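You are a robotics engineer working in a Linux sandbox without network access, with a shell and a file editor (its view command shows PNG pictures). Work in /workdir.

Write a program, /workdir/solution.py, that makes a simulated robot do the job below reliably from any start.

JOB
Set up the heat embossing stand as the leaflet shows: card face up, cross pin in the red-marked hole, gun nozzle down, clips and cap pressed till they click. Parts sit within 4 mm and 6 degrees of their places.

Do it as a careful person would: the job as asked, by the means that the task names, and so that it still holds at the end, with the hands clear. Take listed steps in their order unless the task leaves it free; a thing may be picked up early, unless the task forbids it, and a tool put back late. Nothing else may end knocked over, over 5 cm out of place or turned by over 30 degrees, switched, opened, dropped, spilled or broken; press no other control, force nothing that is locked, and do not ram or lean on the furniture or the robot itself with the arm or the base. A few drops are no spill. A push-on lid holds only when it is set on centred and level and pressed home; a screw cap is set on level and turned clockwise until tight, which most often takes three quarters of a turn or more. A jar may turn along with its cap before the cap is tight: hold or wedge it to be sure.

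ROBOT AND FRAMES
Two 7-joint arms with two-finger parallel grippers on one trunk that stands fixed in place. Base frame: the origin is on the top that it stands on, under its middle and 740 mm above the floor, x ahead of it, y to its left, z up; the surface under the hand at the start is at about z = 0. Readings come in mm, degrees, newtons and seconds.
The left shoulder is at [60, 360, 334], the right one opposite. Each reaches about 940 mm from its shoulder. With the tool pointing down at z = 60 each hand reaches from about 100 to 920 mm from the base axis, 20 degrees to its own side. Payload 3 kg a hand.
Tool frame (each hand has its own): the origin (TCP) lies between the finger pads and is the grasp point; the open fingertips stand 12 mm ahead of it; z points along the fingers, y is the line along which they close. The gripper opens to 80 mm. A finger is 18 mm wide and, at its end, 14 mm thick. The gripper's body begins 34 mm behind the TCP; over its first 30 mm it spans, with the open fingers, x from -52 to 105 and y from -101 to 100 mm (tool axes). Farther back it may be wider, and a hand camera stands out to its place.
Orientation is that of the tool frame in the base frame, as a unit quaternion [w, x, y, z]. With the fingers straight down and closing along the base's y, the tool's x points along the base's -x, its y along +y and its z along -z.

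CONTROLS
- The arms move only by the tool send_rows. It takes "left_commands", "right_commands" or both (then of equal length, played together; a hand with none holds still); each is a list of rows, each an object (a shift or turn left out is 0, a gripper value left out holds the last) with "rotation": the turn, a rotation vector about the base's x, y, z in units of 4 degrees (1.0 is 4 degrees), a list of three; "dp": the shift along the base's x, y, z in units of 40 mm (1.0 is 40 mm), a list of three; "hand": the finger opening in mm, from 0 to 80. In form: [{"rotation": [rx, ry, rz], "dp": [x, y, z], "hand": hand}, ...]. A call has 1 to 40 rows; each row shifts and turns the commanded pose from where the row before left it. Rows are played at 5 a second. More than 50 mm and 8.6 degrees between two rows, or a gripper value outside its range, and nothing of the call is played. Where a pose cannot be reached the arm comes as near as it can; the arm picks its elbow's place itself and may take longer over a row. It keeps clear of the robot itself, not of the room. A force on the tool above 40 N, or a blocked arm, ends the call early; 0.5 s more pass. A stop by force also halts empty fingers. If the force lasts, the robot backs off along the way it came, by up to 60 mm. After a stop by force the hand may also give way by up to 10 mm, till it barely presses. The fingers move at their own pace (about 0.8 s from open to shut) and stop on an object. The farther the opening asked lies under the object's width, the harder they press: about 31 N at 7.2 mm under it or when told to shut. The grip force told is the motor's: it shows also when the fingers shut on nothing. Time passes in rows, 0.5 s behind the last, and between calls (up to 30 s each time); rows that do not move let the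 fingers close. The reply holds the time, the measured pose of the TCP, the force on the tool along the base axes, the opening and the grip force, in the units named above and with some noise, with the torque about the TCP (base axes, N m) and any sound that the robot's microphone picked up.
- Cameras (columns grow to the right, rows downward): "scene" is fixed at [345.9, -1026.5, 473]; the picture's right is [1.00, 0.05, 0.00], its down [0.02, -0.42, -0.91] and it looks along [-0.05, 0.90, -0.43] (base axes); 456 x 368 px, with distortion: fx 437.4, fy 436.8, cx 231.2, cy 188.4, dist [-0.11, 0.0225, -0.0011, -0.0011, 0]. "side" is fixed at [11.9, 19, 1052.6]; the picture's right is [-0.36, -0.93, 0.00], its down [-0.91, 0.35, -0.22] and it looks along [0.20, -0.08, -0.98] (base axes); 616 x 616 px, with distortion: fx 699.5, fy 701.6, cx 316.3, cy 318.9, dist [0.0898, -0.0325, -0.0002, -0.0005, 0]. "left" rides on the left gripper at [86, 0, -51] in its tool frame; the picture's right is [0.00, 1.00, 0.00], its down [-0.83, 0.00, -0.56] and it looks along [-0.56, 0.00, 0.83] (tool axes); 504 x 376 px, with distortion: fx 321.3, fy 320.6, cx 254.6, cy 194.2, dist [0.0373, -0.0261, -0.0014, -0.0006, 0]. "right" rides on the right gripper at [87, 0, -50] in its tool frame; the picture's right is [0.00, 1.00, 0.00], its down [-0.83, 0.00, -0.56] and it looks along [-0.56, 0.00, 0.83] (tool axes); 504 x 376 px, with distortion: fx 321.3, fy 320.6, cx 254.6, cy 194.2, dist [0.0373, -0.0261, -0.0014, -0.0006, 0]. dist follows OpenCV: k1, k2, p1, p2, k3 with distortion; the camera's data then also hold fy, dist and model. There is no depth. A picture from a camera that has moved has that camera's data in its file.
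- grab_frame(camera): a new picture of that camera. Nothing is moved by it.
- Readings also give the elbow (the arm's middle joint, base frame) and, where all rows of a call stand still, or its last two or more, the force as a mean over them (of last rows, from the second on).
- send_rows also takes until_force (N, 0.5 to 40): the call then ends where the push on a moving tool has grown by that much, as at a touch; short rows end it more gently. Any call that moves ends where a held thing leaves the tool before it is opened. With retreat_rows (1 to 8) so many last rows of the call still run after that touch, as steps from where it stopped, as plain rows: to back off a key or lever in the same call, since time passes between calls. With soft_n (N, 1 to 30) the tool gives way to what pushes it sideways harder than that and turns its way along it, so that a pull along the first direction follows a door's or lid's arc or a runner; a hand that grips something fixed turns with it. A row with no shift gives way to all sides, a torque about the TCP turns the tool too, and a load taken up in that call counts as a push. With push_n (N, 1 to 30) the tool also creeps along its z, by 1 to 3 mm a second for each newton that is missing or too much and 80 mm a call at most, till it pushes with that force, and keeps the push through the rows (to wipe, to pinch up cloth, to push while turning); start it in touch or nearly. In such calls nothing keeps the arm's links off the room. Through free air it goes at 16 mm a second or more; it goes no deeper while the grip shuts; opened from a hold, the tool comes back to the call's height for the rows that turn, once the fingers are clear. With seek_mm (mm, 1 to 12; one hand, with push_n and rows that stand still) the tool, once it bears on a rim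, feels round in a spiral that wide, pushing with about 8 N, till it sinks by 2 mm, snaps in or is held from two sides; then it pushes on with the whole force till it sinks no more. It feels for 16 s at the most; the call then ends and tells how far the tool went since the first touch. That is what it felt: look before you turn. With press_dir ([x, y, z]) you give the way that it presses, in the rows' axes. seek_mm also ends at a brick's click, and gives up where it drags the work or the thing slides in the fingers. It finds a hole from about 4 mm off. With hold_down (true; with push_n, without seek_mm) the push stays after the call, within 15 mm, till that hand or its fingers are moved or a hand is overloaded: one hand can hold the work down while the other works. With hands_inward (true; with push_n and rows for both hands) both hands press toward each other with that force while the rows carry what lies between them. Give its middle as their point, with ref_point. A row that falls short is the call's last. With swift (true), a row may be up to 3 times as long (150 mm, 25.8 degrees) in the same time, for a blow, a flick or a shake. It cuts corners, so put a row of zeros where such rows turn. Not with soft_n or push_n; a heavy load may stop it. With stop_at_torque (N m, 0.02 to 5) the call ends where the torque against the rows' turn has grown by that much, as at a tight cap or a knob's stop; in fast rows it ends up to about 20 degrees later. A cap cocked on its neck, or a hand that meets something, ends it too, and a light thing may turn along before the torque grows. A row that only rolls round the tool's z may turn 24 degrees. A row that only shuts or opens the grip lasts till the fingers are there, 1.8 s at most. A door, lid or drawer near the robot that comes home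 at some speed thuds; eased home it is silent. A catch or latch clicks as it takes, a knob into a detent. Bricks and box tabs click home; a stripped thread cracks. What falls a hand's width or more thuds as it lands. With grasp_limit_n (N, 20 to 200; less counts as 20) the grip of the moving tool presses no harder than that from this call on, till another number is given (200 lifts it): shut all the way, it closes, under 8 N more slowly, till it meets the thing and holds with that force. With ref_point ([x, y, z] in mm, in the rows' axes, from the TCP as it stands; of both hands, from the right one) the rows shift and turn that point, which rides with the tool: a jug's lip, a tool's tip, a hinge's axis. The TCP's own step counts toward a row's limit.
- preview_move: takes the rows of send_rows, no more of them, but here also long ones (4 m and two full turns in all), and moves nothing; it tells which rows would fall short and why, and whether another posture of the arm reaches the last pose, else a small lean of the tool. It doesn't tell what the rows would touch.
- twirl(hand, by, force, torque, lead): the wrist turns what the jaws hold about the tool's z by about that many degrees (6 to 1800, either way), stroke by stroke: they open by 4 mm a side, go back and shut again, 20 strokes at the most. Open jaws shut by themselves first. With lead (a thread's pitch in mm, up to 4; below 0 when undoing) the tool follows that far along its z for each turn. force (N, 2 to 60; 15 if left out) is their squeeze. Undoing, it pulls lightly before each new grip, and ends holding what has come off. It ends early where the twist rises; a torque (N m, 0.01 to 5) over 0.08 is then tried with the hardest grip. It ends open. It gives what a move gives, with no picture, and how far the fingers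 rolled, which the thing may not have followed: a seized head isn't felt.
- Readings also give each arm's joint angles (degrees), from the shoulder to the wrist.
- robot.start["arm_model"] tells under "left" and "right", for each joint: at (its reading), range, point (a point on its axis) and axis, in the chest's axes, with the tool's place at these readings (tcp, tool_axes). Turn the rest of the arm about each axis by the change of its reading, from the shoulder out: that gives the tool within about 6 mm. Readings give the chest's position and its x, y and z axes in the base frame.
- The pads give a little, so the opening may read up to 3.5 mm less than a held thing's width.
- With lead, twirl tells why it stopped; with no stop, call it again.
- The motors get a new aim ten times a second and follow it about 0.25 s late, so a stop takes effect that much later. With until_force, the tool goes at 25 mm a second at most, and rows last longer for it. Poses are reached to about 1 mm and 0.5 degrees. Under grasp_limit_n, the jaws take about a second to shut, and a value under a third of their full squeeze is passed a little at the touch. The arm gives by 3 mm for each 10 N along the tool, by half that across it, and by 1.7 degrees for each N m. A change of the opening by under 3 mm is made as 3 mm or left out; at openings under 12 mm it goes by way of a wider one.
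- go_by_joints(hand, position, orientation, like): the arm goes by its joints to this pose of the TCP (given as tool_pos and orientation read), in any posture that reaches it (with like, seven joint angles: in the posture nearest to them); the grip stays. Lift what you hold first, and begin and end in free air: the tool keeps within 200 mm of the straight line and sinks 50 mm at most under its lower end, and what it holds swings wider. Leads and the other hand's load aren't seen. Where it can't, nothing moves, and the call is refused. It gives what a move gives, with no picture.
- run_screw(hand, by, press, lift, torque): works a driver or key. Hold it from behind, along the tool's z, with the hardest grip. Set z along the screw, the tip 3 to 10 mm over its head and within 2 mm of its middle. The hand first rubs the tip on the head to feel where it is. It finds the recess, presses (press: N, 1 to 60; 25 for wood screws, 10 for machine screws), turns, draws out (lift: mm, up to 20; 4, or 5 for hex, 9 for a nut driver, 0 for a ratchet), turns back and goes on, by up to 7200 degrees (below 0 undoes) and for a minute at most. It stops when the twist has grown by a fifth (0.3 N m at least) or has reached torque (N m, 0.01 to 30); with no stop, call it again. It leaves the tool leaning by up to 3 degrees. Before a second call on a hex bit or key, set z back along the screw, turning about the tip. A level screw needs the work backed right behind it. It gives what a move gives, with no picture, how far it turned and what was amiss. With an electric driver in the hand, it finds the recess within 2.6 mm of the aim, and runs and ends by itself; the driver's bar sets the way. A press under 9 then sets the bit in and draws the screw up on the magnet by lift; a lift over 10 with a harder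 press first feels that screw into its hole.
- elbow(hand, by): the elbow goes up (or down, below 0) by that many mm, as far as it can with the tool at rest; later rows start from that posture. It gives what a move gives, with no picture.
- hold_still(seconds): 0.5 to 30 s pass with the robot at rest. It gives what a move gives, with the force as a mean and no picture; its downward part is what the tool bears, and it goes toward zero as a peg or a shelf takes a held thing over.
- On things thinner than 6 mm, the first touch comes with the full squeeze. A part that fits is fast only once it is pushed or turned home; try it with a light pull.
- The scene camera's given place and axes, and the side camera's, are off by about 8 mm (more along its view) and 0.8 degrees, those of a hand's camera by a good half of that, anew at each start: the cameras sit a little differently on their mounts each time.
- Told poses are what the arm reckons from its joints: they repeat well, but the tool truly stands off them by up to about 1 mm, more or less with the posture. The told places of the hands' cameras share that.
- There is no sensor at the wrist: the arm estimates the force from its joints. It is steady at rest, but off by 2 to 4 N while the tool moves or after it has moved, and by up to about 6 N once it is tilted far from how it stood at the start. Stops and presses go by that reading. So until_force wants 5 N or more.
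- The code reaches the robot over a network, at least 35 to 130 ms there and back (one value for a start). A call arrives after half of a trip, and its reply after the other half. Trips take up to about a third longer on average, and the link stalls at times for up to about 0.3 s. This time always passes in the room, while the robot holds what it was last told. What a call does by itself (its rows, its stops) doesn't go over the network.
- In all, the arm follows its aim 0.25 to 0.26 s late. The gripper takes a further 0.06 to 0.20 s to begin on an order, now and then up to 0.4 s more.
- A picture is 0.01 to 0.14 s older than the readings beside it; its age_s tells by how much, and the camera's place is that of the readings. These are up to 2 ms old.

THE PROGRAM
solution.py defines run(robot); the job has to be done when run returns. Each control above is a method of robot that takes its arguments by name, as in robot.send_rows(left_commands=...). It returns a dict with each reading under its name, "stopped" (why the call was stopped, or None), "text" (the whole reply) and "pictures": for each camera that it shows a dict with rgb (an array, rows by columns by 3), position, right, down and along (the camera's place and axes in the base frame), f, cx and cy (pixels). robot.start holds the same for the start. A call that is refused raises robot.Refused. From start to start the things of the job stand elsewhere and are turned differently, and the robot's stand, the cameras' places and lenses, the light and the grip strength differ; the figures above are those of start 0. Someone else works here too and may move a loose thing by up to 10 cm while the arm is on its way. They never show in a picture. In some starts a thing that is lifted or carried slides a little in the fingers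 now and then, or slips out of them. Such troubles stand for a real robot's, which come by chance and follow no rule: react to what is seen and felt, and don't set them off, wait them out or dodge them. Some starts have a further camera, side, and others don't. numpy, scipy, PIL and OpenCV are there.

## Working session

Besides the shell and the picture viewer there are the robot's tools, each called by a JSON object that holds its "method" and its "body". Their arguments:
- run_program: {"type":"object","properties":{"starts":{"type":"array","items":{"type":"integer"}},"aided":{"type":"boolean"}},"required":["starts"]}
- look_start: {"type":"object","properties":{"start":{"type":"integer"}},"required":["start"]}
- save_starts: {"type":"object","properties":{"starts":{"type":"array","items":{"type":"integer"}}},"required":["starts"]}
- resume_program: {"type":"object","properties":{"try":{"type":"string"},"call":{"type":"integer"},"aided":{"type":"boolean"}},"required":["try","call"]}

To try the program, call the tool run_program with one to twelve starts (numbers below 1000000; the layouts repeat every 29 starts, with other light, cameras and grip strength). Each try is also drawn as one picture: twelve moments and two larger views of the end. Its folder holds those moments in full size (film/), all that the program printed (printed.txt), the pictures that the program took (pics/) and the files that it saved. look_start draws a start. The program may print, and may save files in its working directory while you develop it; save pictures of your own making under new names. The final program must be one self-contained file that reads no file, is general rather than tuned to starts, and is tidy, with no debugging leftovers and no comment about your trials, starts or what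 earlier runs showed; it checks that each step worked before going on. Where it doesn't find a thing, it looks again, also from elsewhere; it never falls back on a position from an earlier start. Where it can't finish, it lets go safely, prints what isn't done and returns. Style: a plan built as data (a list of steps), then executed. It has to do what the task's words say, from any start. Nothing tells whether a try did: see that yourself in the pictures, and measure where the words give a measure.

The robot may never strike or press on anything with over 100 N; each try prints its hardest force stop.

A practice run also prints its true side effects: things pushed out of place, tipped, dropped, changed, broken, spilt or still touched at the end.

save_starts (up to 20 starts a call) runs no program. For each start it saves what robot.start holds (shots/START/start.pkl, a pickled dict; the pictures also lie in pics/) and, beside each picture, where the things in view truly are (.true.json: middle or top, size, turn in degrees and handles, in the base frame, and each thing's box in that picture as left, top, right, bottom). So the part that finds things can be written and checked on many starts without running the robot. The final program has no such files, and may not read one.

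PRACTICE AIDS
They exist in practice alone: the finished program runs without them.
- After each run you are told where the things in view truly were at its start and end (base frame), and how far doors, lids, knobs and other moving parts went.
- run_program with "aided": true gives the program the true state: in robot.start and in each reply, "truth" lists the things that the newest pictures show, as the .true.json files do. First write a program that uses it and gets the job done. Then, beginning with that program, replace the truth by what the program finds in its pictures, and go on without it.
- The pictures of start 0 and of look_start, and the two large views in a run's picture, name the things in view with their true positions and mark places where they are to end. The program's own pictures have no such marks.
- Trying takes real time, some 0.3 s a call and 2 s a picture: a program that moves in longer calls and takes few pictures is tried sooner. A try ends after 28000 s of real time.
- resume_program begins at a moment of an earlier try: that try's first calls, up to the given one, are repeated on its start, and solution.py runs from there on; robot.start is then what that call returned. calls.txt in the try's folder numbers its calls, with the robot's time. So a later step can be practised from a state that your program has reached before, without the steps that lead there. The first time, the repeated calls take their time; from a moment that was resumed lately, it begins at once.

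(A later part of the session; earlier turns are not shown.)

```bash
cd /workdir && cat src/c_vision.py src/d_finding.py
```

```text
# ---------------------------------------------------------------- pictures

PAINTS = {"purple": (94, 78, 98), "wood": (136, 117, 88), "black": (49, 46, 47), "slate": (63, 63, 64),
          "steel": (112, 104, 106), "silver": (123, 120, 124), "white": (150, 144, 141),
          "red": (122, 45, 40), "copper": (135, 78, 60), "orange": (145, 88, 48),
          "gold": (150, 118, 62), "teal": (60, 112, 117)}
WARM = ("gold", "copper", "red")


def hues(colours):
    """Two opponent hues and the brightness, all as logarithms."""
    red, green, blue = np.moveaxis(np.log(np.asarray(colours, np.float32) + 8), -1, 0)
    return np.stack([red - green, green - blue, (red + green + blue) / 3], -1)


def likeness(tones, paint):
    """How much tones look like a paint, from 0 to 1; the warm paints must also beat their rivals."""
    def match(name):
        tone = hues(PAINTS[name])
        spread = np.float32([0.09 + 0.16 * np.hypot(*tone[:2])] * 2 + [0.45])
        return 1 / (1 + np.square(np.square((tones - tone) / spread).sum(-1) / 2))

    if paint in WARM:
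        return match(paint) ** 2 / np.max([match(name) for name in (*WARM, "wood")], 0)
    return match(paint)


def lookup(image, pixels):
    pixels = np.asarray(pixels, np.float32)
    return cv2.remap(image, pixels[..., 0], pixels[..., 1], cv2.INTER_LINEAR, borderMode=cv2.BORDER_REPLICATE)


@dataclass(eq=False)
class Mount:
    """How a hand camera truly sits, in the frame that it is told to have."""
    pose: np.ndarray = field(default_factory=lambda: np.eye(4))


class View:
    """One picture of a hand camera."""

    def __init__(self, picture, gap, mount):
        self.image = picture["rgb"].astype(np.float32)
        axes = np.transpose([picture["right"], picture["down"], picture["along"]])
        self.told = frame(Rotation.from_matrix(axes).as_matrix(), picture["position"])
        self.focal = np.array([picture["f"], picture.get("fy", picture["f"])])
        self.centre = np.array([picture["cx"], picture["cy"]])
        self.lens = picture.get("dist", [0] * 5)
        self.tool, self.gap, self.mount = self.told @ inverse(CAMERA), gap, mount
        self.fingers = Body(fingers(gap + 3.5), self.tool)

    @property
    def camera(self):
        return self.told @ self.mount.pose

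    @property
    def eye(self):
        return self.camera[:3, 3]

    def scale(self, point):
        """Pixels for each mm at a point."""
        return self.focal[0] / max(distance(self.eye, point), 80)

    def project(self, points):
        """The pixels of points, and whether they lie within the picture."""
        x, y, depth = np.moveaxis(carry(inverse(self.camera), points), -1, 0)
        x, y = x / np.maximum(depth, 1), y / np.maximum(depth, 1)
        k1, k2, p1, p2, k3 = self.lens
        square = np.minimum(x * x + y * y, 1.5)
        scale = 1 + square * (k1 + square * (k2 + square * k3))
        pixels = np.stack([x * scale + 2 * p1 * x * y + p2 * (square + 2 * x * x),
                           y * scale + 2 * p2 * x * y + p1 * (square + 2 * y * y)], -1) * self.focal + self.centre
        size = np.array(self.image.shape[1::-1])
        return pixels, (depth > 25) & (square < 1.5) & ((pixels > 3) & (pixels < size - 4)).all(-1)

    def sees(self, points, body=None, others=()):
        """Which points are in the picture and hidden neither by their own body nor by others."""
        eye = self.eye
        seen = self.project(points)[1]
        if not seen.any():
            return seen
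        seen &= ~self.fingers.hides(points, eye, 1.0)
        if body:
            seen &= ~body.hides(points, eye, -0.2)
        for other in others:
            ray = unit(other.middle - eye)
            if distance(points - eye, (points - eye) @ ray[:, None] * ray).min() < 1.6 * other.shape.radius:
                seen &= ~other.hides(points, eye, -0.1)
        return seen

    @cached_property
    def tones(self):
        """The hues of the picture, freed of the light that falls on the board and the table."""
        tones = hues(cv2.GaussianBlur(self.image, (0, 0), 0.8))
        purple, wood = hues(PAINTS["purple"]), hues(PAINTS["wood"])
        cast = np.zeros(3)
        for width in (0.2, 0.12):
            masks = [distance(tones[..., :2] - cast[:2], paint[:2]) < width for paint in (purple, wood)]
            light = np.where(masks[0][..., None], tones - purple, tones - wood)
            ground = masks[0] | masks[1]
            if ground.mean() > 0.03:
                cast = np.median(light[ground], 0)
        ground &= tones[..., 2] > cast[2] + purple[2] - 0.6
        small = cv2.resize(np.dstack([light - cast, np.ones(ground.shape)]) * ground[..., None], None,
                           fx=0.125, fy=0.125, interpolation=cv2.INTER_AREA)
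        small = cv2.resize(cv2.GaussianBlur(small, (0, 0), 3), ground.shape[::-1])
        return (tones - cast - small[..., :3] / (small[..., 3:] + 0.03)).astype(np.float32)

    def trace(self, points, tangents):
        """Pixels of edge points, their normals there, and pixels moved for each mm that a point moves."""
        pixels = self.project(points)[0]
        normals = unit(self.project(points + 0.1 * tangents)[0] - pixels)[:, ::-1] * [1, -1]
        across = unit(np.cross(tangents, points - self.eye))
        return pixels, normals, across * dot(self.project(points + 0.1 * across)[0] - pixels, normals)[:, None] * 10

    def edges(self, body, others=()):
        """The points and tangents of the body's edges that show here, and what each counts."""
        points, tangents, outer = body.shape.contour(carry(inverse(body.pose), self.eye))
        points, tangents = carry(body.pose, points), tangents @ body.pose[:3, :3].T
        seen = self.sees(points, body, others)
        return points[seen], tangents[seen], np.where(outer, 1, 0.5)[seen]

    def search(self, pixels, normals, reach):
        """How far along its normal the best edge lies from each pixel, and how clear it is."""
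        steps = np.arange(-reach - 2, reach + 2.01, 0.5)
        line = pixels[:, None] + steps[:, None] * normals[:, None]
        along = normals[:, None, ::-1] * [1, -1]
        profile = sum(lookup(self.image, line + side * along) for side in (-1.2, 0, 1.2)) / 3
        window = (profile[:, 2:] + profile[:, 1:-1] + profile[:, :-2]) / 3
        contrast, steps = distance(window[:, 4:], window[:, :-4]), steps[4:-4]
        peaks = (contrast[:, 1:-1] >= contrast[:, 2:]) & (contrast[:, 1:-1] >= contrast[:, :-2])
        clearness = contrast[:, 1:-1] / np.sqrt(profile[:, 4:-4].mean(-1) + 10)
        best = np.argmax(peaks * np.tanh(clearness / SAT) * np.exp(-np.square(steps / reach)), 1)
        rows = np.arange(len(best))
        before, peak, after = (contrast[rows, best + k] for k in range(3))
        offsets = steps[best] + np.clip(0.25 * (before - after) / np.minimum(before - 2 * peak + after, -1e-6),
                                        -0.25, 0.25)
        return offsets, peaks[rows, best] * np.clip((clearness[rows, best] - 0.5) / 1.5, 0, 1)


# ---------------------------------------------------------------- fitting edges

MODEL_ERROR = 0.35
SAT = 3


def levers(points, slopes, pivot):
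    """Pixels that edge points move for each mm of shift and each degree of turn about a pivot."""
    return np.c_[slopes, np.radians(np.cross(points - pivot, slopes))]


def solve(rows, offsets, weights, prior, done, scale):
    """The robust least-squares step; prior holds the inverse spreads, done the way gone so far."""
    step = np.zeros(rows.shape[1])
    stiffness = prior.T @ prior
    for widen in (3, 2, 1.4, 1, 1):
        weighted = rows.T * weights / (1 + np.square((offsets - rows @ step) / (scale * widen)))
        step = np.linalg.solve(weighted @ rows + stiffness, weighted @ offsets - stiffness @ done)
    return step


def fit(body, views, spread, others=(), reach=6, axes=np.eye(3), pivot=None):
    """Move a body onto the edges in the views; spread says how far it may shift and turn."""
    pivot = body.middle if pivot is None else pivot
    prior = np.kron(np.eye(2), axes.T) * (2 / np.array(spread, float))[:, None]
    done = np.zeros(6)
    for span in (reach, reach, reach / 2, 0.7, 0.3):
        columns = []
        for view in views:
            points, tangents, counts = view.edges(body, others)
            if len(points):
                scale = view.scale(body.middle)
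                spots, normals, slopes = view.trace(points, tangents)
                offsets, clear = view.search(spots, normals, round(1.6 + span * scale))
                noise = np.hypot(0.95, MODEL_ERROR * scale)
                columns.append((levers(points, slopes, pivot) / noise, offsets / noise, clear * counts))
        if not columns:
            break
        step = solve(*map(np.concatenate, zip(*columns)), prior, done, 0.5 + span / 5)
        body = body.moved(shift(step[:3]) @ turn(step[3:], pivot))
        pivot, done = pivot + step[:3], done + step
    return body


def paint_share(view, points, paints):
    """How well each point shows its paint."""
    tones, shares = lookup(view.tones, view.project(points)[0][None])[0], np.zeros(len(points))
    for paint in set(paints):
        shares[paints == paint] = likeness(tones[paints == paint], paint)
    return shares


def agreement(body, views, others=()):
    """How well the views bear out the body's edges and its paints, from 0 to 1."""
    edges = expected = 0
    shares, shown = np.zeros((2, len(body.points)))
    skin, paints = body.points, body.shape.skin[1]
    for view in views:
        points, tangents, counts = view.edges(body, others)
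        if len(points):
            noise = 1.2 * np.hypot(0.95, MODEL_ERROR * view.scale(body.middle))
            offsets, clear = view.search(*view.trace(points, tangents)[:2], round(noise + 1))
            edges += counts @ (clear * np.exp(-np.square(offsets / noise)))
            expected += counts.sum()
            seen = view.sees(skin, body, others) & (paints != "")
            if seen.any():
                shares[seen] += paint_share(view, skin[seen], paints[seen])
                shown += seen
    worst = min((shares[paints == paint].sum() + 1.5) / (shown[paints == paint].sum() + 5) for paint in set(paints))
    return edges / (expected + 4) * min(1, worst / 0.3) ** 0.5


# ---------------------------------------------------------------- calibrating the hand cameras

def pad_edges(gap):
    """Edges of the dark finger pads in the tool frame: points, tangents, and directions into the pad."""
    run = np.linspace(0, 1, 8)[:, None]
    found = []
    for side in (1, -1):
        corner = (PAD_CORNER + gap / 2 * Y) * [1, side, 1]
        found += [(corner - (1 + 6 * run) * side * Y, side * Y, -Z), (corner - (1 + 8 * run) * Z, Z, -side * Y)]
    return [np.vstack([np.broadcast_to(edge[k], (8, 3)) for edge in found]) for k in range(3)]


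def finger_view(views):
    """A view in which the fingers stay and their changing background is averaged away."""
    view = View.__new__(View)
    view.__dict__.update(views[0].__dict__)
    view.image = np.median([each.image for each in views], 0).astype(np.float32)
    return view


def find_fingers(view):
    """Shift the camera's mount till the pads lie where the picture shows them."""
    points, _, inward = pad_edges(view.gap)
    brightness = np.log(cv2.GaussianBlur(view.image.mean(-1), (0, 0), 1.2) + 10)
    for step, count in ((1, 20), (0.25, 6)):
        shifts = step * np.array(list(itertools.product(range(-count, count + 1), repeat=3)))
        score = 0
        for point, into in zip(points, inward):
            outside, inside = (lookup(brightness, view.project(
                carry(view.tool, point + side * step * into) - shifts @ view.camera[:3, :3].T)[0].reshape(-1, 2 * count + 1, 2))
                for side in (-1, 1))
            score = score + np.minimum(outside - inside, 0.8).ravel()
        view.mount.pose = view.mount.pose @ shift(shifts[np.argmax(score)])


def calibrate(base, views):
    """Fit the base and the mounts of the cameras together; the finger pads anchor each mount."""
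    mounts = list({view.mount: None for view in views})
    pads = [finger_view([view for view in views if view.mount is mount]) for mount in mounts]
    prior = np.diag([0.01, 0.01, 0.01, 50, 50, 0.01] + ([0.1] * 3 + [2] * 3) * len(mounts))
    done = np.zeros(len(prior))
    for pixels in (10, 7, 5, 3, 2, 2):
        columns = []
        for view in views + pads:
            if view in pads:
                points, tangents, _ = pad_edges(view.gap)
                points, tangents, counts = carry(view.tool, points), tangents @ view.tool[:3, :3].T, 20
            else:
                points, tangents, counts = view.edges(base)
            if len(points):
                spots, normals, slopes = view.trace(points, tangents)
                offsets, clear = view.search(spots, normals, min(pixels, 3) if view in pads else pixels)
                rows = np.zeros((len(points), len(mounts) + 1, 6))
                rows[:, 0] = levers(points, slopes, base.middle) * (view not in pads)
                rows[:, 1 + mounts.index(view.mount)] = -levers(points, slopes, view.eye) @ np.kron(
                    np.eye(2), view.camera[:3, :3])
                columns.append((rows.reshape(len(points), -1), offsets, clear * counts))
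        step = solve(*map(np.concatenate, zip(*columns)), prior, done, 0.2 + pixels / 6)
        done += step
        base = base.moved(shift(step[:3]) @ turn(step[3:6], base.middle))
        for mount, change in zip(mounts, step[6:].reshape(-1, 6)):
            mount.pose = mount.pose @ shift(change[:3]) @ turn(change[3:])
    return base


# ---------------------------------------------------------------- finding things

CELL = 3
WORKTOP = (np.array([30, -620]), np.array([690, 540]))


def floor_height(floors, points):
    """The height of the table, the board or the base's plate under each point."""
    heights = np.zeros(len(points))
    for floor in floors:
        plate = floor.shape.prisms[0]
        within = (np.abs(carry(inverse(floor.pose), points)[:, :2]) < plate.half[:2]).all(1)
        heights[within] = np.maximum(heights[within], floor.pose[2, 3] + plate.heights[1])
    return heights


def set_on(floors, body):
    points = body.points
    return body.moved(shift(Z * np.max(floor_height(floors, points) - points[:, 2])))


def seen_from_above(views, region, height, paints):
    """Maps of how much the level at this height looks like each paint, and the map's points."""
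    x, y = np.meshgrid(*(np.arange(low, high, CELL) for low, high in zip(*region)), indexing="ij")
    points = np.dstack([x, y, np.full(x.shape, height)]).astype(float)
    maps, total = {paint: np.zeros(x.shape) for paint in paints}, np.full(x.shape, 1e-3)
    for view in views:
        pixels, seen = view.project(points)
        if seen.any():
            seen[seen] = view.sees(points[seen])
            weight, tones = unit(view.eye - points[seen])[:, 2] ** 6, lookup(view.tones, pixels)[seen]
            total[seen] += weight
            for paint in paints:
                maps[paint][seen] += weight * likeness(tones, paint)
    return {paint: np.float32(image / total) for paint, image in maps.items()}, points


def stencil(body):
    """For each paint, a filter that answers to the body's look from above."""
    count = int(np.abs(body.points[:, :2]).max() / CELL) + 4
    x, y = np.meshgrid(*[np.arange(-count, count + 1.0) * CELL] * 2, indexing="ij")
    back = inverse(body.pose)
    below, eye = carry(back, np.c_[x.ravel(), y.ravel(), np.full(x.size, -300)]), carry(back, 1e6 * Z)
    shown = np.full(x.size, "-", object)
    for prism in sorted(body.shape.prisms, key=lambda p: carry(body.pose, p.middle + p.half[2] * Z)[2]):
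        shown[prism.hides(below, eye, 0.35 * prism.bevel)] = prism.paint
    shown = shown.reshape(x.shape)
    inside = shown != "-"
    rim = cv2.dilate(np.uint8(inside), np.ones((7, 7), np.uint8)) > cv2.dilate(np.uint8(inside), None)
    return {paint: np.float32((shown == paint) / inside.sum() - 0.6 * (shown == paint).sum() / inside.sum() * rim / rim.sum())
            for paint in set(shown[inside]) - {None}}


def likely_places(shape, lean, yaws, views, region=WORKTOP, others=(), count=4):
    """The bodies of this shape, leaning so and about at the board's height, that best match by colour."""
    body = Body(shape, turn(lean * Y) @ shift(-shape.middle))
    body = body.moved(shift(Z * (6 - body.points[:, 2].min())))
    widest = max(shape.prisms, key=lambda p: p.half[0] * p.half[1])
    height = max(carry(body.pose, widest.middle + end * widest.half[2] * Z)[2] for end in (1, -1))
    maps, points = seen_from_above(views, region, height, {p.paint for p in shape.prisms} - {None})
    scores = np.array([sum(cv2.filter2D(maps[paint], -1, kernel, borderType=cv2.BORDER_REPLICATE)
                           for paint, kernel in stencil(body.moved(turn(yaw * Z))).items()) for yaw in yaws])
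    for other in others:
        gaps = other.gap(points.reshape(-1, 3) * [1, 1, 0] + other.middle * Z)
        scores[:, gaps.reshape(points.shape[:2]) < 8] = -1
    found = []
    for _ in range(count):
        k, i, j = np.unravel_index(np.argmax(scores), scores.shape)
        found.append(body.moved(shift(points[i, j] * [1, 1, 0]) @ turn(yaws[k] * Z)))
        alike = np.abs((yaws - yaws[k] + 180) % 360 - 180) < 50
        scores[np.ix_(alike, np.abs(np.arange(scores.shape[1]) - i) < 6, np.abs(np.arange(scores.shape[2]) - j) < 6)] = -1
    return found


def measure(guess, leans, views, floors, others, reach=6):
    """The best explanation of the views near a guess, resting flat if that will do, and its score."""
    def levelled(body):
        axis = body.pose[:3, 2]
        rest = np.radians(min(leans, key=lambda lean: abs(lean - angle(axis, Z))))
        wanted = np.cos(rest) * Z + np.sin(rest) * unit(axis * [1, 1, 0] + 1e-6 * X)
        return body.moved(turn(swing(axis, wanted), body.middle))

    def rated(body, spread, reach, bonus=0):
        body = fit(body, views, spread, others, reach)
        if set_on(floors, body).middle[2] > body.middle[2] + 0.5:
            body = fit(set_on(floors, body), views, (6, 6, 0.01, 0.01, 0.01, 5), others, 4)
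        return body, agreement(body, views, others) * (1 + bonus)

    views = [view for view in views if view.project(guess.middle)[1]]
    views = sorted(views, key=lambda view: distance(view.eye, guess.middle))[:5]
    free = (8, 8, 8, 15, 15, 15)
    found = [rated(guess, free, reach)]
    flat = set_on(floors, levelled(guess))
    drop = flat.points[:, 2].min() - floor_height(floors, flat.points)
    if drop.max() > 3 and found[0][1] > 0.2:
        downhill = unit((flat.points[drop > 3].mean(0) - flat.middle) * [1, 1, 0])
        for tilt in np.array([0.5, 1]) * min(35, 900 / guess.shape.radius):
            found.append(rated(set_on(floors, flat.moved(turn(tilt * np.cross(Z, downhill), flat.middle))), free, reach))
    level = levelled(max(found, key=lambda each: each[1])[0])
    found.append(rated(level, (3, 3, 3, 0.01, 0.01, 5), 3, 0.04))
    found.append(rated(set_on(floors, level), (3, 3, 0.01, 0.01, 0.01, 5), 3, 0.08))
    return max(found, key=lambda each: each[1])


def search(shape, leans, views, floors, others, region=WORKTOP, guesses=()):
    """The best match for a shape near the guesses or anywhere in the region, and its score."""
    found = [(None, 0)] + [measure(guess, leans, views, floors, others, 8) for guess in guesses]
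    things = [other for other in others if other not in floors]
    for lean in leans:
        plain = lean % 180 == 0 and all(prism.round for prism in shape.prisms)
        yaws = np.arange(0, 360, 360 if plain else min(15, 500 / shape.radius))
        for guess in likely_places(shape, lean, yaws, views, region, things, 5):
            body, score = measure(set_on(floors, guess), leans, views, floors, others, 8)
            if all(other.gap(body.points).min() > -4 for other in others):
                found.append((body, score))
    return max(found, key=lambda each: each[1])
```

```bash
cd /workdir && cat src/e_arm.py src/f_scene.py
```

```text
# ---------------------------------------------------------------- moving an arm

def posture(side, tools):
    """For tool poses, about how an arm with its elbow up stands: its reach and its three wrist joints."""
    shoulder, axis = SHOULDER * [1, side, 1], tools[..., :3, 2]
    flange = wrist = tools[..., :3, 3] - 212 * axis
    for _ in range(4):
        out, reach = unit(wrist - shoulder), distance(wrist, shoulder)
        normal = unit(np.cross(Z, out))
        droop = (np.arccos(np.clip((reach ** 2 + 47600) / (786 * reach), -1, 1)) + 0.21)[..., None]
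        forearm = np.cos(droop) * out - np.sin(droop) * np.cross(out, normal)
        back = unit(dot(forearm, axis)[..., None] * axis - forearm + 0.7 * np.cross(normal, axis))
        wrist = flange + 88 * back
    spin = side * np.degrees(np.arctan2(dot(back, tools[..., :3, 1]), dot(back, tools[..., :3, 0])))
    bend = np.degrees(np.arctan2(-dot(forearm, back), dot(forearm, axis)))
    return reach, angle(np.cross(axis, back), normal), bend, (spin + 225) % 360 - 180


def strain(value, easy, limit):
    """Nothing while a value is easy, rising to one at its limit, and endless beyond."""
    share = np.maximum((value - easy) / (limit - easy), 0)
    return np.where(share > 1, np.inf, share ** 2)


def awkwardness(side, tools):
    reach, roll, bend, spin = posture(side, tools)
    clearance = distance(carry(tools, -110 * Z)[..., :2], SHOULDER[:2] * [1, -side])
    return (2 * strain(clearance, 280, 140) + 2 * strain(reach, 560, 705) + 3 * strain(reach, 380, 250)
            + 2 * strain(roll, 40, 150) + 3 * strain(bend, 25, -24) + strain(np.abs(spin), 0, 156)
            + 2 * strain(angle(tools[..., :3, 2], -Z), 0, 100))


def line(start, end, length=45, degrees=8, twist=0):
    """Poses from start to end in even steps, with so many whole extra turns about the tool's z."""
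    bow = swing(start[:3, 2], end[:3, 2])
    roll = turn_between(turn(bow) @ start, end) @ end[:3, 2] + 360 * twist
    count = int(max(distance(start[:3, 3], end[:3, 3]) / length, np.hypot(np.linalg.norm(bow), roll) / degrees)) + 1
    return [frame((turn(share * bow) @ start @ turn(share * roll * Z))[:3, :3],
                  start[:3, 3] + share * (end[:3, 3] - start[:3, 3])) for share in np.arange(1, count + 1) / count]


def sweep(side, start, end):
    """The line from start to end that keeps the last joint of the wrist within its range."""
    def excursion(poses):
        return np.abs(np.unwrap(posture(side, np.array([start] + poses))[3], period=360)).max()

    return min((line(start, end, twist=twist) for twist in (0, 1, -1)), key=excursion)


def backed(tool, length):
    return tool @ shift(-length * Z)


def near(a, b, length, degrees):
    return distance(a[:3, 3], b[:3, 3]) < length and np.linalg.norm(turn_between(a, b)) < degrees


class Arm:
    """One arm with its hand and camera."""

    def __init__(self, robot, name):
        self.robot, self.name, self.side = robot, name, SIDES[name]
        self.mount, self.load, self.span, self.clicks, self.shunned = Mount(), None, 0, 0, []
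        self.parking = frame(DOWN[:3, :3], [560, 360 * self.side, 470])
        self.bias, self.looks = np.zeros(3), 0
        self.read(robot.start)
        self.view(robot.start)

    def read(self, reply):
        w, x, y, z = reply[self.name + "_orientation"]
        self.pose = frame(Rotation.from_quat([x, y, z, w]).as_matrix(), reply[self.name + "_tool_pos"] + self.bias)
        self.gap = reply[self.name + "_finger_gap"]
        self.elbow, self.joints = np.array(reply[self.name + "_elbow"]), np.array(reply[self.name + "_joint angles"])
        return reply

    def view(self, reply):
        """The reply's picture; its place also shows the bias of the tool's told position."""
        view = View(reply["pictures"][self.name], self.gap, self.mount)
        self.looks += 1
        change = (view.tool[:3, 3] - self.pose[:3, 3]) / self.looks
        self.bias, self.pose = self.bias + change, shift(change) @ self.pose
        return view

    def look(self):
        self.send([{}] * 2)
        return self.view(self.robot.grab_frame(camera=self.name))

    def rows(self, poses):
        return [{"dp": ((b[:3, 3] - a[:3, 3]) / 40).tolist(), "rotation": (turn_between(a, b) / 4).tolist()}
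                for a, b in zip([self.pose] + poses, poses)]

    def send(self, rows, **options):
        """Play rows; tell whether the call was stopped."""
        try:
            reply = self.read(self.robot.send_rows(**{self.name + "_commands": rows}, **options))
        except self.robot.Refused as refusal:
            raise Trouble(f"the {self.name} arm refused a move ({refusal})") from refusal
        self.clicks += any(sound in str(reply.get("heard")) for sound in ("snap", "click"))
        if self.load and self.gap < self.span - 6:
            part, self.load = self.load, None
            body = Body(part.kind.shape, self.pose @ part.in_hand)
            part.body, part.lost = body.moved(shift((20 - body.middle[2]) * Z)), True
            raise Trouble(f"the {part.name} has left the fingers")
        return reply["stopped"] is not None

    def reaches(self, poses):
        """Whether the arm can follow these poses from where it is."""
        rows = self.rows(poses[::-len(poses) // 39][::-1])
        try:
            reply = self.robot.preview_move(**{self.name + "_commands": rows})
        except self.robot.Refused:
            return False
        return not any("would fall short" in key for key in reply)

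    def follow(self, poses, opening=None):
        """Go through free air."""
        rows = self.rows(poses)
        if opening:
            rows[0]["hand"] = float(opening)
        for first in range(0, len(rows), 40):
            if self.send(rows[first:first + 40]):
                raise Trouble(f"the {self.name} arm was stopped on its way")
        if not near(self.pose, poses[-1], 4, 2) and near(self.pose, poses[-1], 30, 10):
            self.send(self.rows(line(self.pose, poses[-1], 10)) + [{}])
        if not near(self.pose, poses[-1], 6, 3):
            raise Trouble(f"the {self.name} arm fell short")

    def raise_elbow(self):
        """The elbow swivels aside from move to move; bring it back over the line from shoulder to wrist."""
        shoulder = SHOULDER * [1, self.side, 1]
        if abs((self.elbow - shoulder) @ unit(np.cross(Z, carry(self.pose, -212 * Z) - shoulder))) > 70:
            with suppress(self.robot.Refused):
                self.read(self.robot.elbow(hand=self.name, by=300))

    def untwist(self):
        """At the parking pose, undo the twist that the joints have gathered."""
        if np.abs(self.joints - PARKED_JOINTS).max() > 25:
            with suppress(self.robot.Refused):
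                self.read(self.robot.go_by_joints(hand=self.name, position=self.parking[:3, 3].tolist(),
                                                  orientation=[0, 0, 1, 0], like=PARKED_JOINTS))

    def settle(self, pose, tip):
        """Come to rest at a pose close by, as exactly as the arm can at this point of the tool's frame."""
        for within in np.arange(0.4, 0.9, 0.07):
            if near(self.pose @ shift(tip), pose @ shift(tip), within, within):
                return
            rows = self.rows(line(self.pose, pose, 10, 3))
            self.send(rows + [{}])

    def feel(self, pose, step=2.0, force=7):
        """Go straight toward a pose till something is touched; tell whether it was."""
        return self.send(self.rows(line(self.pose, pose, max(step, distance(self.pose[:3, 3], pose[:3, 3]) / 39))),
                         until_force=force)

    def wiggle(self, axes):
        """Bear lightly along the third axis and circle a little, so that a part held up on a rim drops in."""
        pressed = shift(2 * axes[:, 2]) @ self.pose
        self.send(self.rows([shift(radius * axes @ [np.cos(phase), np.sin(phase), 0])
                             @ turn(0.6 * radius * np.sin(1.5 * phase) * axes[:, 2], pressed[:3, 3]) @ pressed
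                             for radius in (0.7, 1.4) for phase in np.arange(10) * np.pi / 5] + [pressed]),
                  until_force=20)

    def press(self, direction, step=1.0):
        """Push along a direction till a click is heard or the force stops the arm, then ease off."""
        start, clicks = self.pose, self.clicks
        for depth in np.arange(2 * step, 24, 2 * step):
            if self.send([{"dp": (step / 40 * direction).tolist()}] * 2):
                return
            if self.clicks > clicks:
                break
        lead = depth - (self.pose[:3, 3] - start[:3, 3]) @ direction
        self.send([{"dp": (-lead / 40 * direction).tolist()}, {}])

    def open(self, opening):
        self.load = None
        self.send([{"hand": float(min(opening, 80))}] + [{}] * 2)

    def shut(self, squeeze=200):
        self.send([{"hand": 0.0}] + [{}] * 3, grasp_limit_n=squeeze)

    def aimed(self, point, heading, tilt, length):
        """The tool pose that shows a point in the middle of the picture, from so far."""
        tool = turn(heading * Z) @ turn(tilt * Y) @ DOWN
        return shift(point - carry(tool @ CAMERA, length * Z)) @ tool


# ---------------------------------------------------------------- what is known of the worktop

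FOUND = 0.36
CONFIRMED = 0.42
STEADY = 0.06


@dataclass(eq=False)
class Part:
    """A thing of the kit, where it is (if lost: where it was last), and the pictures taken since it came there."""
    name: str
    kind: Kind
    body: Body = None
    views: list = field(default_factory=list)
    in_hand: np.ndarray = None
    place: "Place" = None
    lost: bool = True
    clicked: bool = False
    sag: float = 0


def redness(points, views, body):
    """How much redder than green these points of a body show; unseen ones count as faintly red."""
    points = carry(body.pose, points)
    seen = [lookup(view.image, view.project(points)[0][None])[0, view.sees(points, body)] for view in views]
    red, green, _ = np.vstack(seen + [[135, 100, 100]]).sum(0)
    return np.log(red / green)


def patch(x, y, z):
    return np.array(list(itertools.product(x, y, z)), float)


def card_facing(body, views):
    """The card's pose with its copper hexagon toward its -y."""
    half = patch(range(-18, 19), range(-28, -9), [3])
    return max((Body(CARD, body.pose @ turn(spin * Z)) for spin in (0, 180)), key=lambda b: redness(half, views, b))


def red_band(body, views, height):
    return redness(patch([-10], range(-7, 8), np.arange(-2, 3) + height), views, body)


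def column_facing(body, views):
    """The column's pose with its red band toward its -x."""
    return max((Body(COLUMN, body.pose @ turn(spin * Z)) for spin in (0, 90, 180, 270)),
               key=lambda b: max(red_band(b, views, height) for height in HOLES))


class Scene:
    """Both arms, the parts, and all else that is in the way."""

    def __init__(self, robot):
        self.arms = [Arm(robot, name) for name in SIDES]
        self.parts = {name: Part(name, kind) for key, kind in KINDS.items()
                      for name in (["first clip", "second clip"] if key == "clip" else [key])}
        self.base = Part("base", None)
        self.board, self.fixtures, self.walls, self.region = None, [TABLE], list(ROOM), WORKTOP
        self.base_height = None

    def floors(self, part):
        """The level things that this part may rest on."""
        return [self.board, self.base.body] + [each.body for each in self.parts.values()
                                               if each.place and each.kind.shape in (TILE, CARD) and each is not part]

    def loose(self, part):
        """The other parts that lie about."""
        return [each for each in self.parts.values() if not (each.lost or each.place or each is part)]

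    def others(self, part=None):
        """The things other than this part that are known to be on the worktop."""
        return [each.body for each in (self.base, *self.parts.values()) if not each.lost and each is not part]

    def things(self, part=None):
        """All on the worktop that this part and the hands must keep off, lost parts at their last places too."""
        return self.fixtures + [each.body for each in (self.base, *self.parts.values())
                                if each.body and each is not part]

    def obstacles(self, part=None):
        return self.walls + self.things(part)

    def without(self, parts):
        scene = copy(self)
        scene.parts = {name: each for name, each in self.parts.items() if each not in parts}
        return scene

    def find_stand(self, views):
        """Find the board, the base and the leaflet, and calibrate the cameras on the base."""
        yaws = np.arange(-10, 10.1, 1)
        self.board = set_on([], likely_places(BOARD, 0, yaws, views, count=1)[0])
        base = calibrate(search(BASE, [0], views, [self.board], [])[0], views)
        if agreement(base, views) < 0.25:
            raise Trouble("the base was not found")
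        self.base.body, self.base.lost, self.base_height = base, False, base.pose[2, 3]
        self.board = fit(self.board, views, (8, 8, 0.01, 0.01, 0.01, 2), [base])
        foot = set_on([], likely_places(LEAFLET_FOOT, 0, yaws, views, count=1)[0])
        self.fixtures.append(self.board)
        self.walls.append(Body(LEAFLET, foot.pose @ turn(-LEAFLET_SLOPE * Y)))
        if foot.middle[0] > base.middle[0]:
            self.region = (WORKTOP[0], np.array([foot.middle[0] + 10, WORKTOP[1][1]]))

    def find_at_start(self, part, views):
        """Find a part as it is laid out, and note the rest that it lies on."""
        if part.kind.rest is BLOCK:
            corners = self.board.points[:, :2]
            body, score = search(Shape(COLUMN.prisms + BLOCK.prisms), [0], views, [self.board], self.others(part),
                                 (corners.min(0) + 20, corners.max(0) - 20))
            self.note(part, body, score, views)
        if not part.body:
            self.find(part, views, self.region)
        if part.body and part.kind.rest:
            pose = part.body.pose
            ahead = pose[:3, 0] if pose[2, 2] > 0.7 else pose[:3, 2]
            self.fixtures.append(Body(part.kind.rest, frame(
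                turn(np.degrees(np.arctan2(ahead[1], ahead[0])) * Z)[:3, :3], [*pose[:2, 3], BOARD.bounds[1][2]])))

    def find(self, part, views, region, guesses=()):
        body, score = search(part.kind.shape, part.kind.leans, views, self.floors(part), self.others(part), region,
                             guesses)
        self.note(part, body, score, views)

    def note(self, part, body, score, views):
        """Take a match for the part if it is good enough."""
        facing = {CARD: card_facing, COLUMN: column_facing}.get(part.kind.shape, lambda body, views: body)
        if score > FOUND:
            part.body, part.views, part.lost = facing(body, views), list(views), False

    def refine(self, part, view):
        """Measure a resting part anew with a closer view; tell whether it is there."""
        others = self.others(part)
        for views in (part.views + [view], [view]):
            body, _ = measure(part.body, part.kind.leans, views, self.floors(part), others, 5)
            if agreement(body, [view], others) > FOUND:
                part.body, part.views = body, views
                return True
        return False

    def missing(self, view, besides):
        """The other loose parts that this view should show well and does not."""
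        found = []
        for part in self.loose(besides):
            if distance(part.body.middle, view.eye) < 300:
                others, points = self.others(part), part.body.points
                if view.sees(points, None, others).mean() > 0.7:
                    if agreement(fit(part.body, [view], [4] * 6, others, 4), [view], others) < FOUND / 2:
                        found.append(part)
        return found

    def confirm(self, part, views):
        """Measure a part that was set down, and tell whether it shows; it has stayed put unless the views differ."""
        others = self.others(part)
        stayed = fit(part.body, views, (1.5, 1.5, 1, 2, 2, 2), others, 3)
        moved, _ = measure(part.body, part.kind.leans, views, self.floors(part), others, 7)
        score, body = max((agreement(stayed, views, others), stayed), (0.85 * agreement(moved, views, others), moved),
                          key=lambda each: each[0])
        if score > CONFIRMED:
            part.body, part.views = body, list(views)
        return score > CONFIRMED

    def displace(self, part, body):
        """Give a part a new pose; what is placed on it goes along."""
        motion, part.body = body.pose @ inverse(part.body.pose), body
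        for guest in self.parts.values():
            if guest.place and guest.place.host is part:
                self.displace(guest, guest.body.moved(motion))

    def take_up_play(self, part, views):
        """Measure how a placed part sits within its play, and how far it sags toward the holder's ring."""
        kind, others = part.kind, self.others(part)
        seats = {sag: Body(kind.shape, part.place.goal @ turn(-sag * Y, 15 * Z)) for sag in kind.sags}
        fits = {sag: fit(seat, views, kind.play, others, 2, pivot=seat.pose[:3, 3]) for sag, seat in seats.items()}
        scores = {sag: agreement(fits[sag], views, others) - STEADY * abs(sag - part.sag) for sag in fits}
        if max(scores.values()) > 0.25:
            part.sag = max(scores, key=scores.get)
            self.displace(part, fits[part.sag])

    def track(self, views):
        """Measure the stand again, so that it is known as these views show it."""
        base = self.base.body.moved(shift((self.base_height - self.base.body.pose[2, 3]) * Z))
        self.displace(self.base, fit(base, views, (1, 1, 0.7, 0.05, 0.05, 0.7), self.others(self.base), 3))
        for part in (self.parts["column"], self.parts["holder"]):
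            if part.place:
                self.take_up_play(part, views)

    def follow_load(self, arm):
        arm.load.body = Body(arm.load.kind.shape, arm.pose @ arm.load.in_hand)

    def measure_load(self, arm, view):
        """Measure how the part sits in the fingers, where it may have slid."""
        self.follow_load(arm)
        part, others = arm.load, self.others(arm.load)
        fits = [fit(part.body, [view], spread, others, reach, arm.pose[:3, :3], arm.pose[:3, 3])
                for spread, reach in (((1, 0.5, 0.7, 0.7, 2, 0.7), 3), ((5, 0.5, 5, 1, 10, 1), 8))]
        scores = np.array([agreement(body, [view], others) for body in fits]) * [1.1, 1]
        part.body = fits[np.argmax(scores)]
        part.in_hand = inverse(arm.pose) @ part.body.pose
```

```bash
cd /workdir && cat src/g_planning.py src/i_plan.py
```

```text
# ---------------------------------------------------------------- planning grips and paths

STAND_OFF = 45
PLAY_TO_TAKE, PLAY_TO_LEAVE = 12, 8
BERTH = 8
HEADROOM = 14
MIDDLE = 370
REGRIP = 6
TIGHT = 20


@dataclass(eq=False)
class Place:
    """Where a part goes: its pose on a host, and from how far it goes there along which of its own axes."""
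    host: Part
    pose: np.ndarray
    travel: float = 15
    way: tuple = (0, 0, -1)
    clicks: bool = False
    slack: float = 1.8
    beyond: float = 2
    preload: float = 0
    stride: float = 1.5
    leeway: float = 3.2

    @property
    def goal(self):
        return self.host.body.pose @ self.pose if self.host else self.pose

    @property
    def direction(self):
        return self.goal[:3, :3] @ self.way

    def holds(self, part):
        """Whether the part, as last measured, sits here."""
        off, middle, spins = inverse(self.goal) @ part.body.pose, part.kind.shape.middle, part.kind.spins
        spin = np.degrees(np.arctan2(off[1, 0], off[0, 0]))
        return (distance(carry(off, middle), middle) < self.leeway and angle(off[:3, 2], Z) < 3.5 + self.leeway / 2
                and np.abs((spin - np.array(spins) + 180) % 360 - 180).min() < 5.1)

    def on_way(self, part):
        """Whether the part is somewhere on the last straight stretch to this place."""
        off = carry(inverse(self.goal) @ part.body.pose, part.kind.shape.middle) - part.kind.shape.middle
        return np.linalg.norm(np.cross(off, self.way)) < 8 and -self.travel < off @ self.way < 10


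def resting_place(pose):
    return Place(None, pose, way=tuple(-pose[2, :3]))


@dataclass(eq=False)
class Leg:
    """One grip on a part: the arm, the tool's pose where it takes the part, and where it leaves it."""
    arm: Arm
    taking: np.ndarray
    leaving: np.ndarray
    grip: Grip
    place: Place


def room(tools, points, needs, obstacles, enough=20):
    """For each tool pose, the room to spare round each point that rides on the tool, up to enough."""
    spots = carry(np.reshape(tools, (-1, 4, 4)), points).reshape(-1, 3)
    reach = enough + needs.max()
    gaps = np.full(len(spots), reach, float)
    for body in obstacles:
        close = body.close(spots, reach)
        if len(close):
            gaps[close] = np.minimum(gaps[close], body.gap(spots[close]))
    return gaps.reshape(-1, len(points)) - needs


def crowding(tools, gap, obstacles, weight=1):
    """For each tool pose, a cost for the hand's nearness to obstacles: steep where tight, endless near a touch."""
    points, needs = hand_points(round(gap))
    costs = np.full(len(tools), np.inf)
    likely = np.flatnonzero(room(tools, points[::23], 0.3 * needs[::23], obstacles, 1).min(1) >= 0)
    for some in np.array_split(likely, len(likely) // 100 + 1):
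        spare = room(tools[some], points, needs, obstacles, 8)
        costs[some] = (weight * strain(spare[:, needs > 2].min(1).clip(0), 8, -1)
                       + 8 * np.sqrt(strain((-spare / needs).max(1), 0, 0.7)))
    return costs


def kinship(tools, other):
    """One for tool poses that equal the other, fading within some 20 degrees or 60 mm."""
    return np.exp(-np.square((tools - other) / [0.5, 0.5, 0.5, 60]).sum((-1, -2)))


def stances(scene, part, grips, pose, play, lead, loyalty=0):
    """For each arm and grip, the cost of the best tool pose at the part in this pose, and that tool pose.

    The hand must have room there, on its way off along the fingers, and where it is led in from; it should
    keep a wider berth of loose parts. Loyalty is the rebate for a pose that the hand already stands before.
    """
    spins = np.array([turn(spin * Z) for spin in part.kind.spins])
    tools = pose @ spins @ np.array([grip.pose for grip in grips])[:, None]
    widths = np.array([[grip.width] for grip in grips])
    costs = np.array([awkwardness(arm.side, tools) for arm in scene.arms])
    for cost, arm in zip(costs, scene.arms):
        cost -= loyalty * kinship(tools, backed(arm.pose, -STAND_OFF))
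        for failed in arm.shunned:
            cost += 3 * kinship(tools, failed) + 15 * kinship(tools, failed) ** 25
    around = scene.obstacles(part)
    everything = around + [Body(part.kind.shape, pose)]
    checks = [(tools, play, everything, 1, np.inf),
              (backed(tools, STAND_OFF / 2), play, everything, 0, np.inf),
              (backed(tools, STAND_OFF), play, everything, 0, np.inf),
              (shift(lead) @ tools, play, around, 0.3, np.inf),
              (tools, play + BERTH, [other.body for other in scene.loose(part)], 0, 2.5)]
    for width, (moved, opening, obstacles, weight, most) in itertools.product(np.unique(widths), checks):
        usable = np.isfinite(costs).any(0) & (widths == width)
        costs[:, usable] += np.minimum(crowding(moved[usable], width + opening, obstacles, weight), most)
    return costs.min(2), tools[np.arange(len(tools)), np.argmin(costs, 2)]


def free_places(scene, part):
    """Ways to set a part down on the two emptiest spots of the board."""
    low, high = BOARD.bounds
    spots = carry(scene.board.pose, patch(np.arange(low[0] + 50, high[0] - 40, 15),
                                          np.arange(low[1] + 50, high[1] - 40, 15), [high[2]]))
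    things = [body for body in scene.obstacles(part) if body not in (TABLE, scene.board)]
    space = np.min([body.gap(spots + 8 * Z) for body in things], 0).clip(0, 130)
    space += 0.25 * np.minimum(spots[:, 0], 330) - 0.05 * np.abs(spots[:, 1])
    places = []
    for _ in range(2):
        spot = spots[np.argmax(space)]
        space[distance(spots, spot) < 150] = -np.inf
        for lean in part.kind.leans + part.kind.tips:
            for yaw in range(0, 360, 360 if lean == 0 and len(part.kind.spins) > 2 else 45):
                pose = shift(spot) @ turn(yaw * Z) @ turn(lean * Y) @ shift(-part.kind.shape.middle)
                body = set_on([scene.board], Body(part.kind.shape, pose))
                if min(thing.gap(body.points).min() for thing in things) > 10:
                    places.append(resting_place(body.pose))
    return places


def best_leg(scene, part, place, loyalty=0, spares=()):
    """The next grip that brings a part toward its place, by way of free spots if need be; None if there is none."""
    grips = [*part.kind.grips, *spares]

    def leaving(place):
        return stances(scene, part, grips, place.goal, PLAY_TO_LEAVE, -place.travel * place.direction)

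    def joint(a, b):
        return a[0] + b[0] + [grip.cost for grip in grips]

    start, end = stances(scene, part, grips, part.body.pose, PLAY_TO_TAKE, 20 * Z, loyalty), leaving(place)
    options = [(joint(start, end), end, place)]
    if options[0][0].min() > REGRIP + start[0].min():
        spots = {spot: leaving(spot) for spot in free_places(scene, part)}
        last = {spot: joint(there, end).min() + REGRIP for spot, there in spots.items()}
        for spot, there in spots.items():
            rest = min([last[spot]] + [joint(there, spots[other]).min() + REGRIP + last[other] for other in spots])
            options.append((joint(start, there) + rest, there, spot))
    costs, there, place_next = min(options, key=lambda option: option[0].min())
    if costs.min() > TIGHT and part.kind.spares and not spares:
        return best_leg(scene, part, place, loyalty, part.kind.spares)
    if np.isinf(costs.min()):
        return None
    index = np.unravel_index(np.argmin(costs), costs.shape)
    return Leg(scene.arms[index[0]], start[1][index], there[1][index], grips[index[1]], place_next)


def upright(tool):
    return turn(swing(tool[:3, 2], -Z), tool[:3, 3]) @ tool


def through(poses, length=45):
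    return [pose for a, b in zip(poses, poses[1:]) for pose in line(a, b, length)]


def crossing(side, start, end, pull, erect):
    """Poses from start to end, pulled toward the middle of the worktop and with the hand erect if asked."""
    poses = sweep(side, start, end)
    if erect:
        poses = line(start, upright(start)) + sweep(side, upright(start), upright(end)) + line(upright(end), end)
    shares = pull * np.sin(np.pi * np.arange(1, len(poses) + 1) / len(poses))
    return [shift(share * (MIDDLE - carry(pose, -110 * Z)[0]) * X) @ pose for share, pose in zip(shares, poses)]


def routes(scene, arm, start, end, gap, part=None, in_hand=None):
    """Paths up, across and down, each as low as the things on the way allow, the straighter ones first."""
    hand = points, needs = hand_points(round(gap))
    if part:
        load = carry(in_hand, part.kind.shape.skin[0])
        points, needs = np.vstack([points, load]), np.r_[needs, [3] * len(load)]
    obstacles, things = scene.obstacles(part), scene.things(part)
    direct = line(start, end, 8, 3)
    if len(direct) < 4 and room(direct, points, needs, obstacles).min() >= 0:
        yield line(start, end)
    least = min(0, room([start, end], *hand, obstacles).min()) - 1.5
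    for erect, pull in itertools.product((False, True), (0, 0.5, 1)):
        for height in np.arange(min(start[2, 3], end[2, 3]), 500, 20):
            up, over = (shift(max(height - pose[2, 3], 0) * Z) @ pose for pose in (start, end))
            across = [up] + crossing(arm.side, up, over, pull, erect)
            if room(across, points, needs, things).min() < HEADROOM:
                continue
            probes = through(across, 16)
            if (room(probes, points, needs, things).min() >= HEADROOM
                    and room(probes, points, needs, scene.walls).min() >= least):
                if room(line(start, up, 8) + line(over, end, 8), *hand, obstacles).min() >= least:
                    yield through([start] + across + [end])
                break


# ---------------------------------------------------------------- the job

TRIES = 8


@dataclass
class Step:
    text: str
    part: Part
    place: Place


def ring_colours(base, views):
    """The powder that belongs in each ring."""
    band = tube(37.5, 21.8, 21.8).outline(0, 4)[0]

    def share(ring, powder):
        points = carry(base.pose, band + [*ring, 0])
        return sum(paint_share(view, points, np.full(len(points), powder)) @ view.sees(points) for view in views)

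    return max(itertools.permutations(POWDERS), key=lambda order: sum(map(share, RINGS, order)))


def hanging(hole):
    """The gun's pose on the base once its weight has taken up the play of column, holder and ring."""
    column = shift([*SOCKET, PLATE]) @ turn(-1.8 * Y, 15 * Z)
    holder = column @ shift((hole + 2.5) * Z) @ turn(-1.8 * Y, 16 * Z)
    return holder @ shift([0.8 - HOLDER_REACH, 0, 15.8]) @ turn(-1.1 * Y) @ shift(-44 * Z)


def make_plan(scene, views):
    """The steps of the leaflet, in its order."""
    parts, base = scene.parts, scene.base
    column, holder = parts["column"], parts["holder"]
    if column.lost:
        raise Trouble("the column was not found")
    hole = max(HOLES, key=lambda height: red_band(column.body, column.views, height))
    return [
        Step("lay the tile in its seat", parts["tile"], Place(base, shift([*SEAT, PLATE]), 12)),
        Step("lay the card face up on the tile", parts["card"], Place(base, shift([*SEAT, PLATE + 8]), 12, slack=5.5)),
        *(Step(f"press the {name} on its stud", parts[name], Place(base, shift([*stud, 25]), 13, clicks=True, slack=5))
          for name, stud in zip(("first clip", "second clip"), STUDS)),
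        *(Step(f"stand the {powder} pot in its ring", parts[powder + " pot"], Place(base, shift([*ring, PLATE]), 14))
          for powder, ring in zip(ring_colours(base.body, views), RINGS)),
        Step("stand the column in its socket", column, Place(base, shift([*SOCKET, PLATE]), 35)),
        Step("push the pin through the red-marked hole", parts["pin"],
             Place(column, shift([0, -33, hole]) @ turn(-90 * X), 62, (0, 0, 1), beyond=0, stride=2)),
        Step("lower the holder down the column onto the pin", holder, Place(column, shift([0, 0, hole + 2.5]), 72)),
        Step("press the cap on the column", parts["cap"], Place(column, shift([0, 0, 150]), 14, clicks=True, slack=5)),
        Step("hang the gun nozzle down in the holder's ring", parts["gun"],
             Place(base, hanging(hole), 52, slack=5, beyond=1, preload=3, leeway=7))]


def perform(scene, step):
    """Work on a step till a picture shows the part in its place and, where it should, it has clicked."""
    part, place = step.part, step.place
    doubtful = False
    for _ in range(TRIES):
        try:
            if part.lost:
                relocate(scene, part, place)
            elif doubtful:
                look_closer(scene, part)
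            doubtful = False
            if not place.holds(part):
                move(scene, part, place)
            elif place.clicks and not part.clicked:
                press_home(scene, part, place)
            if place.holds(part) and (part.clicked or not place.clicks):
                part.place = place
        except Trouble as trouble:
            print(f"Trying again, as {trouble}.")
            doubtful = True
        if part.place:
            if part.kind.play:
                scene.take_up_play(part, part.views)
            return
    raise Trouble(f"the {part.name} could not be brought to its place")


def execute(scene, plan):
    """Do the steps in their order, look the result over, and redo what has come undone."""
    for _ in range(2 * len(plan)):
        if all(step.part.place for step in plan):
            inspect(scene)
        undone = [step for step in plan if not step.part.place]
        if not undone:
            return
        perform(scene, undone[0])
    raise Trouble("parts keep leaving their places")


def run(robot):
    scene, plan = Scene(robot), []
    try:
        plan = make_plan(scene, survey(scene))
        execute(scene, plan)
        print("The stand is set up.")
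    except Trouble as trouble:
        print(f"Stopping, as {trouble}.")
        print("Not done:", "; ".join(step.text for step in plan if not step.part.place) or "everything")
    for arm in scene.arms:
        try:
            park(scene, arm)
        except Trouble as trouble:
            print(f"Not parked, as {trouble}.")
```

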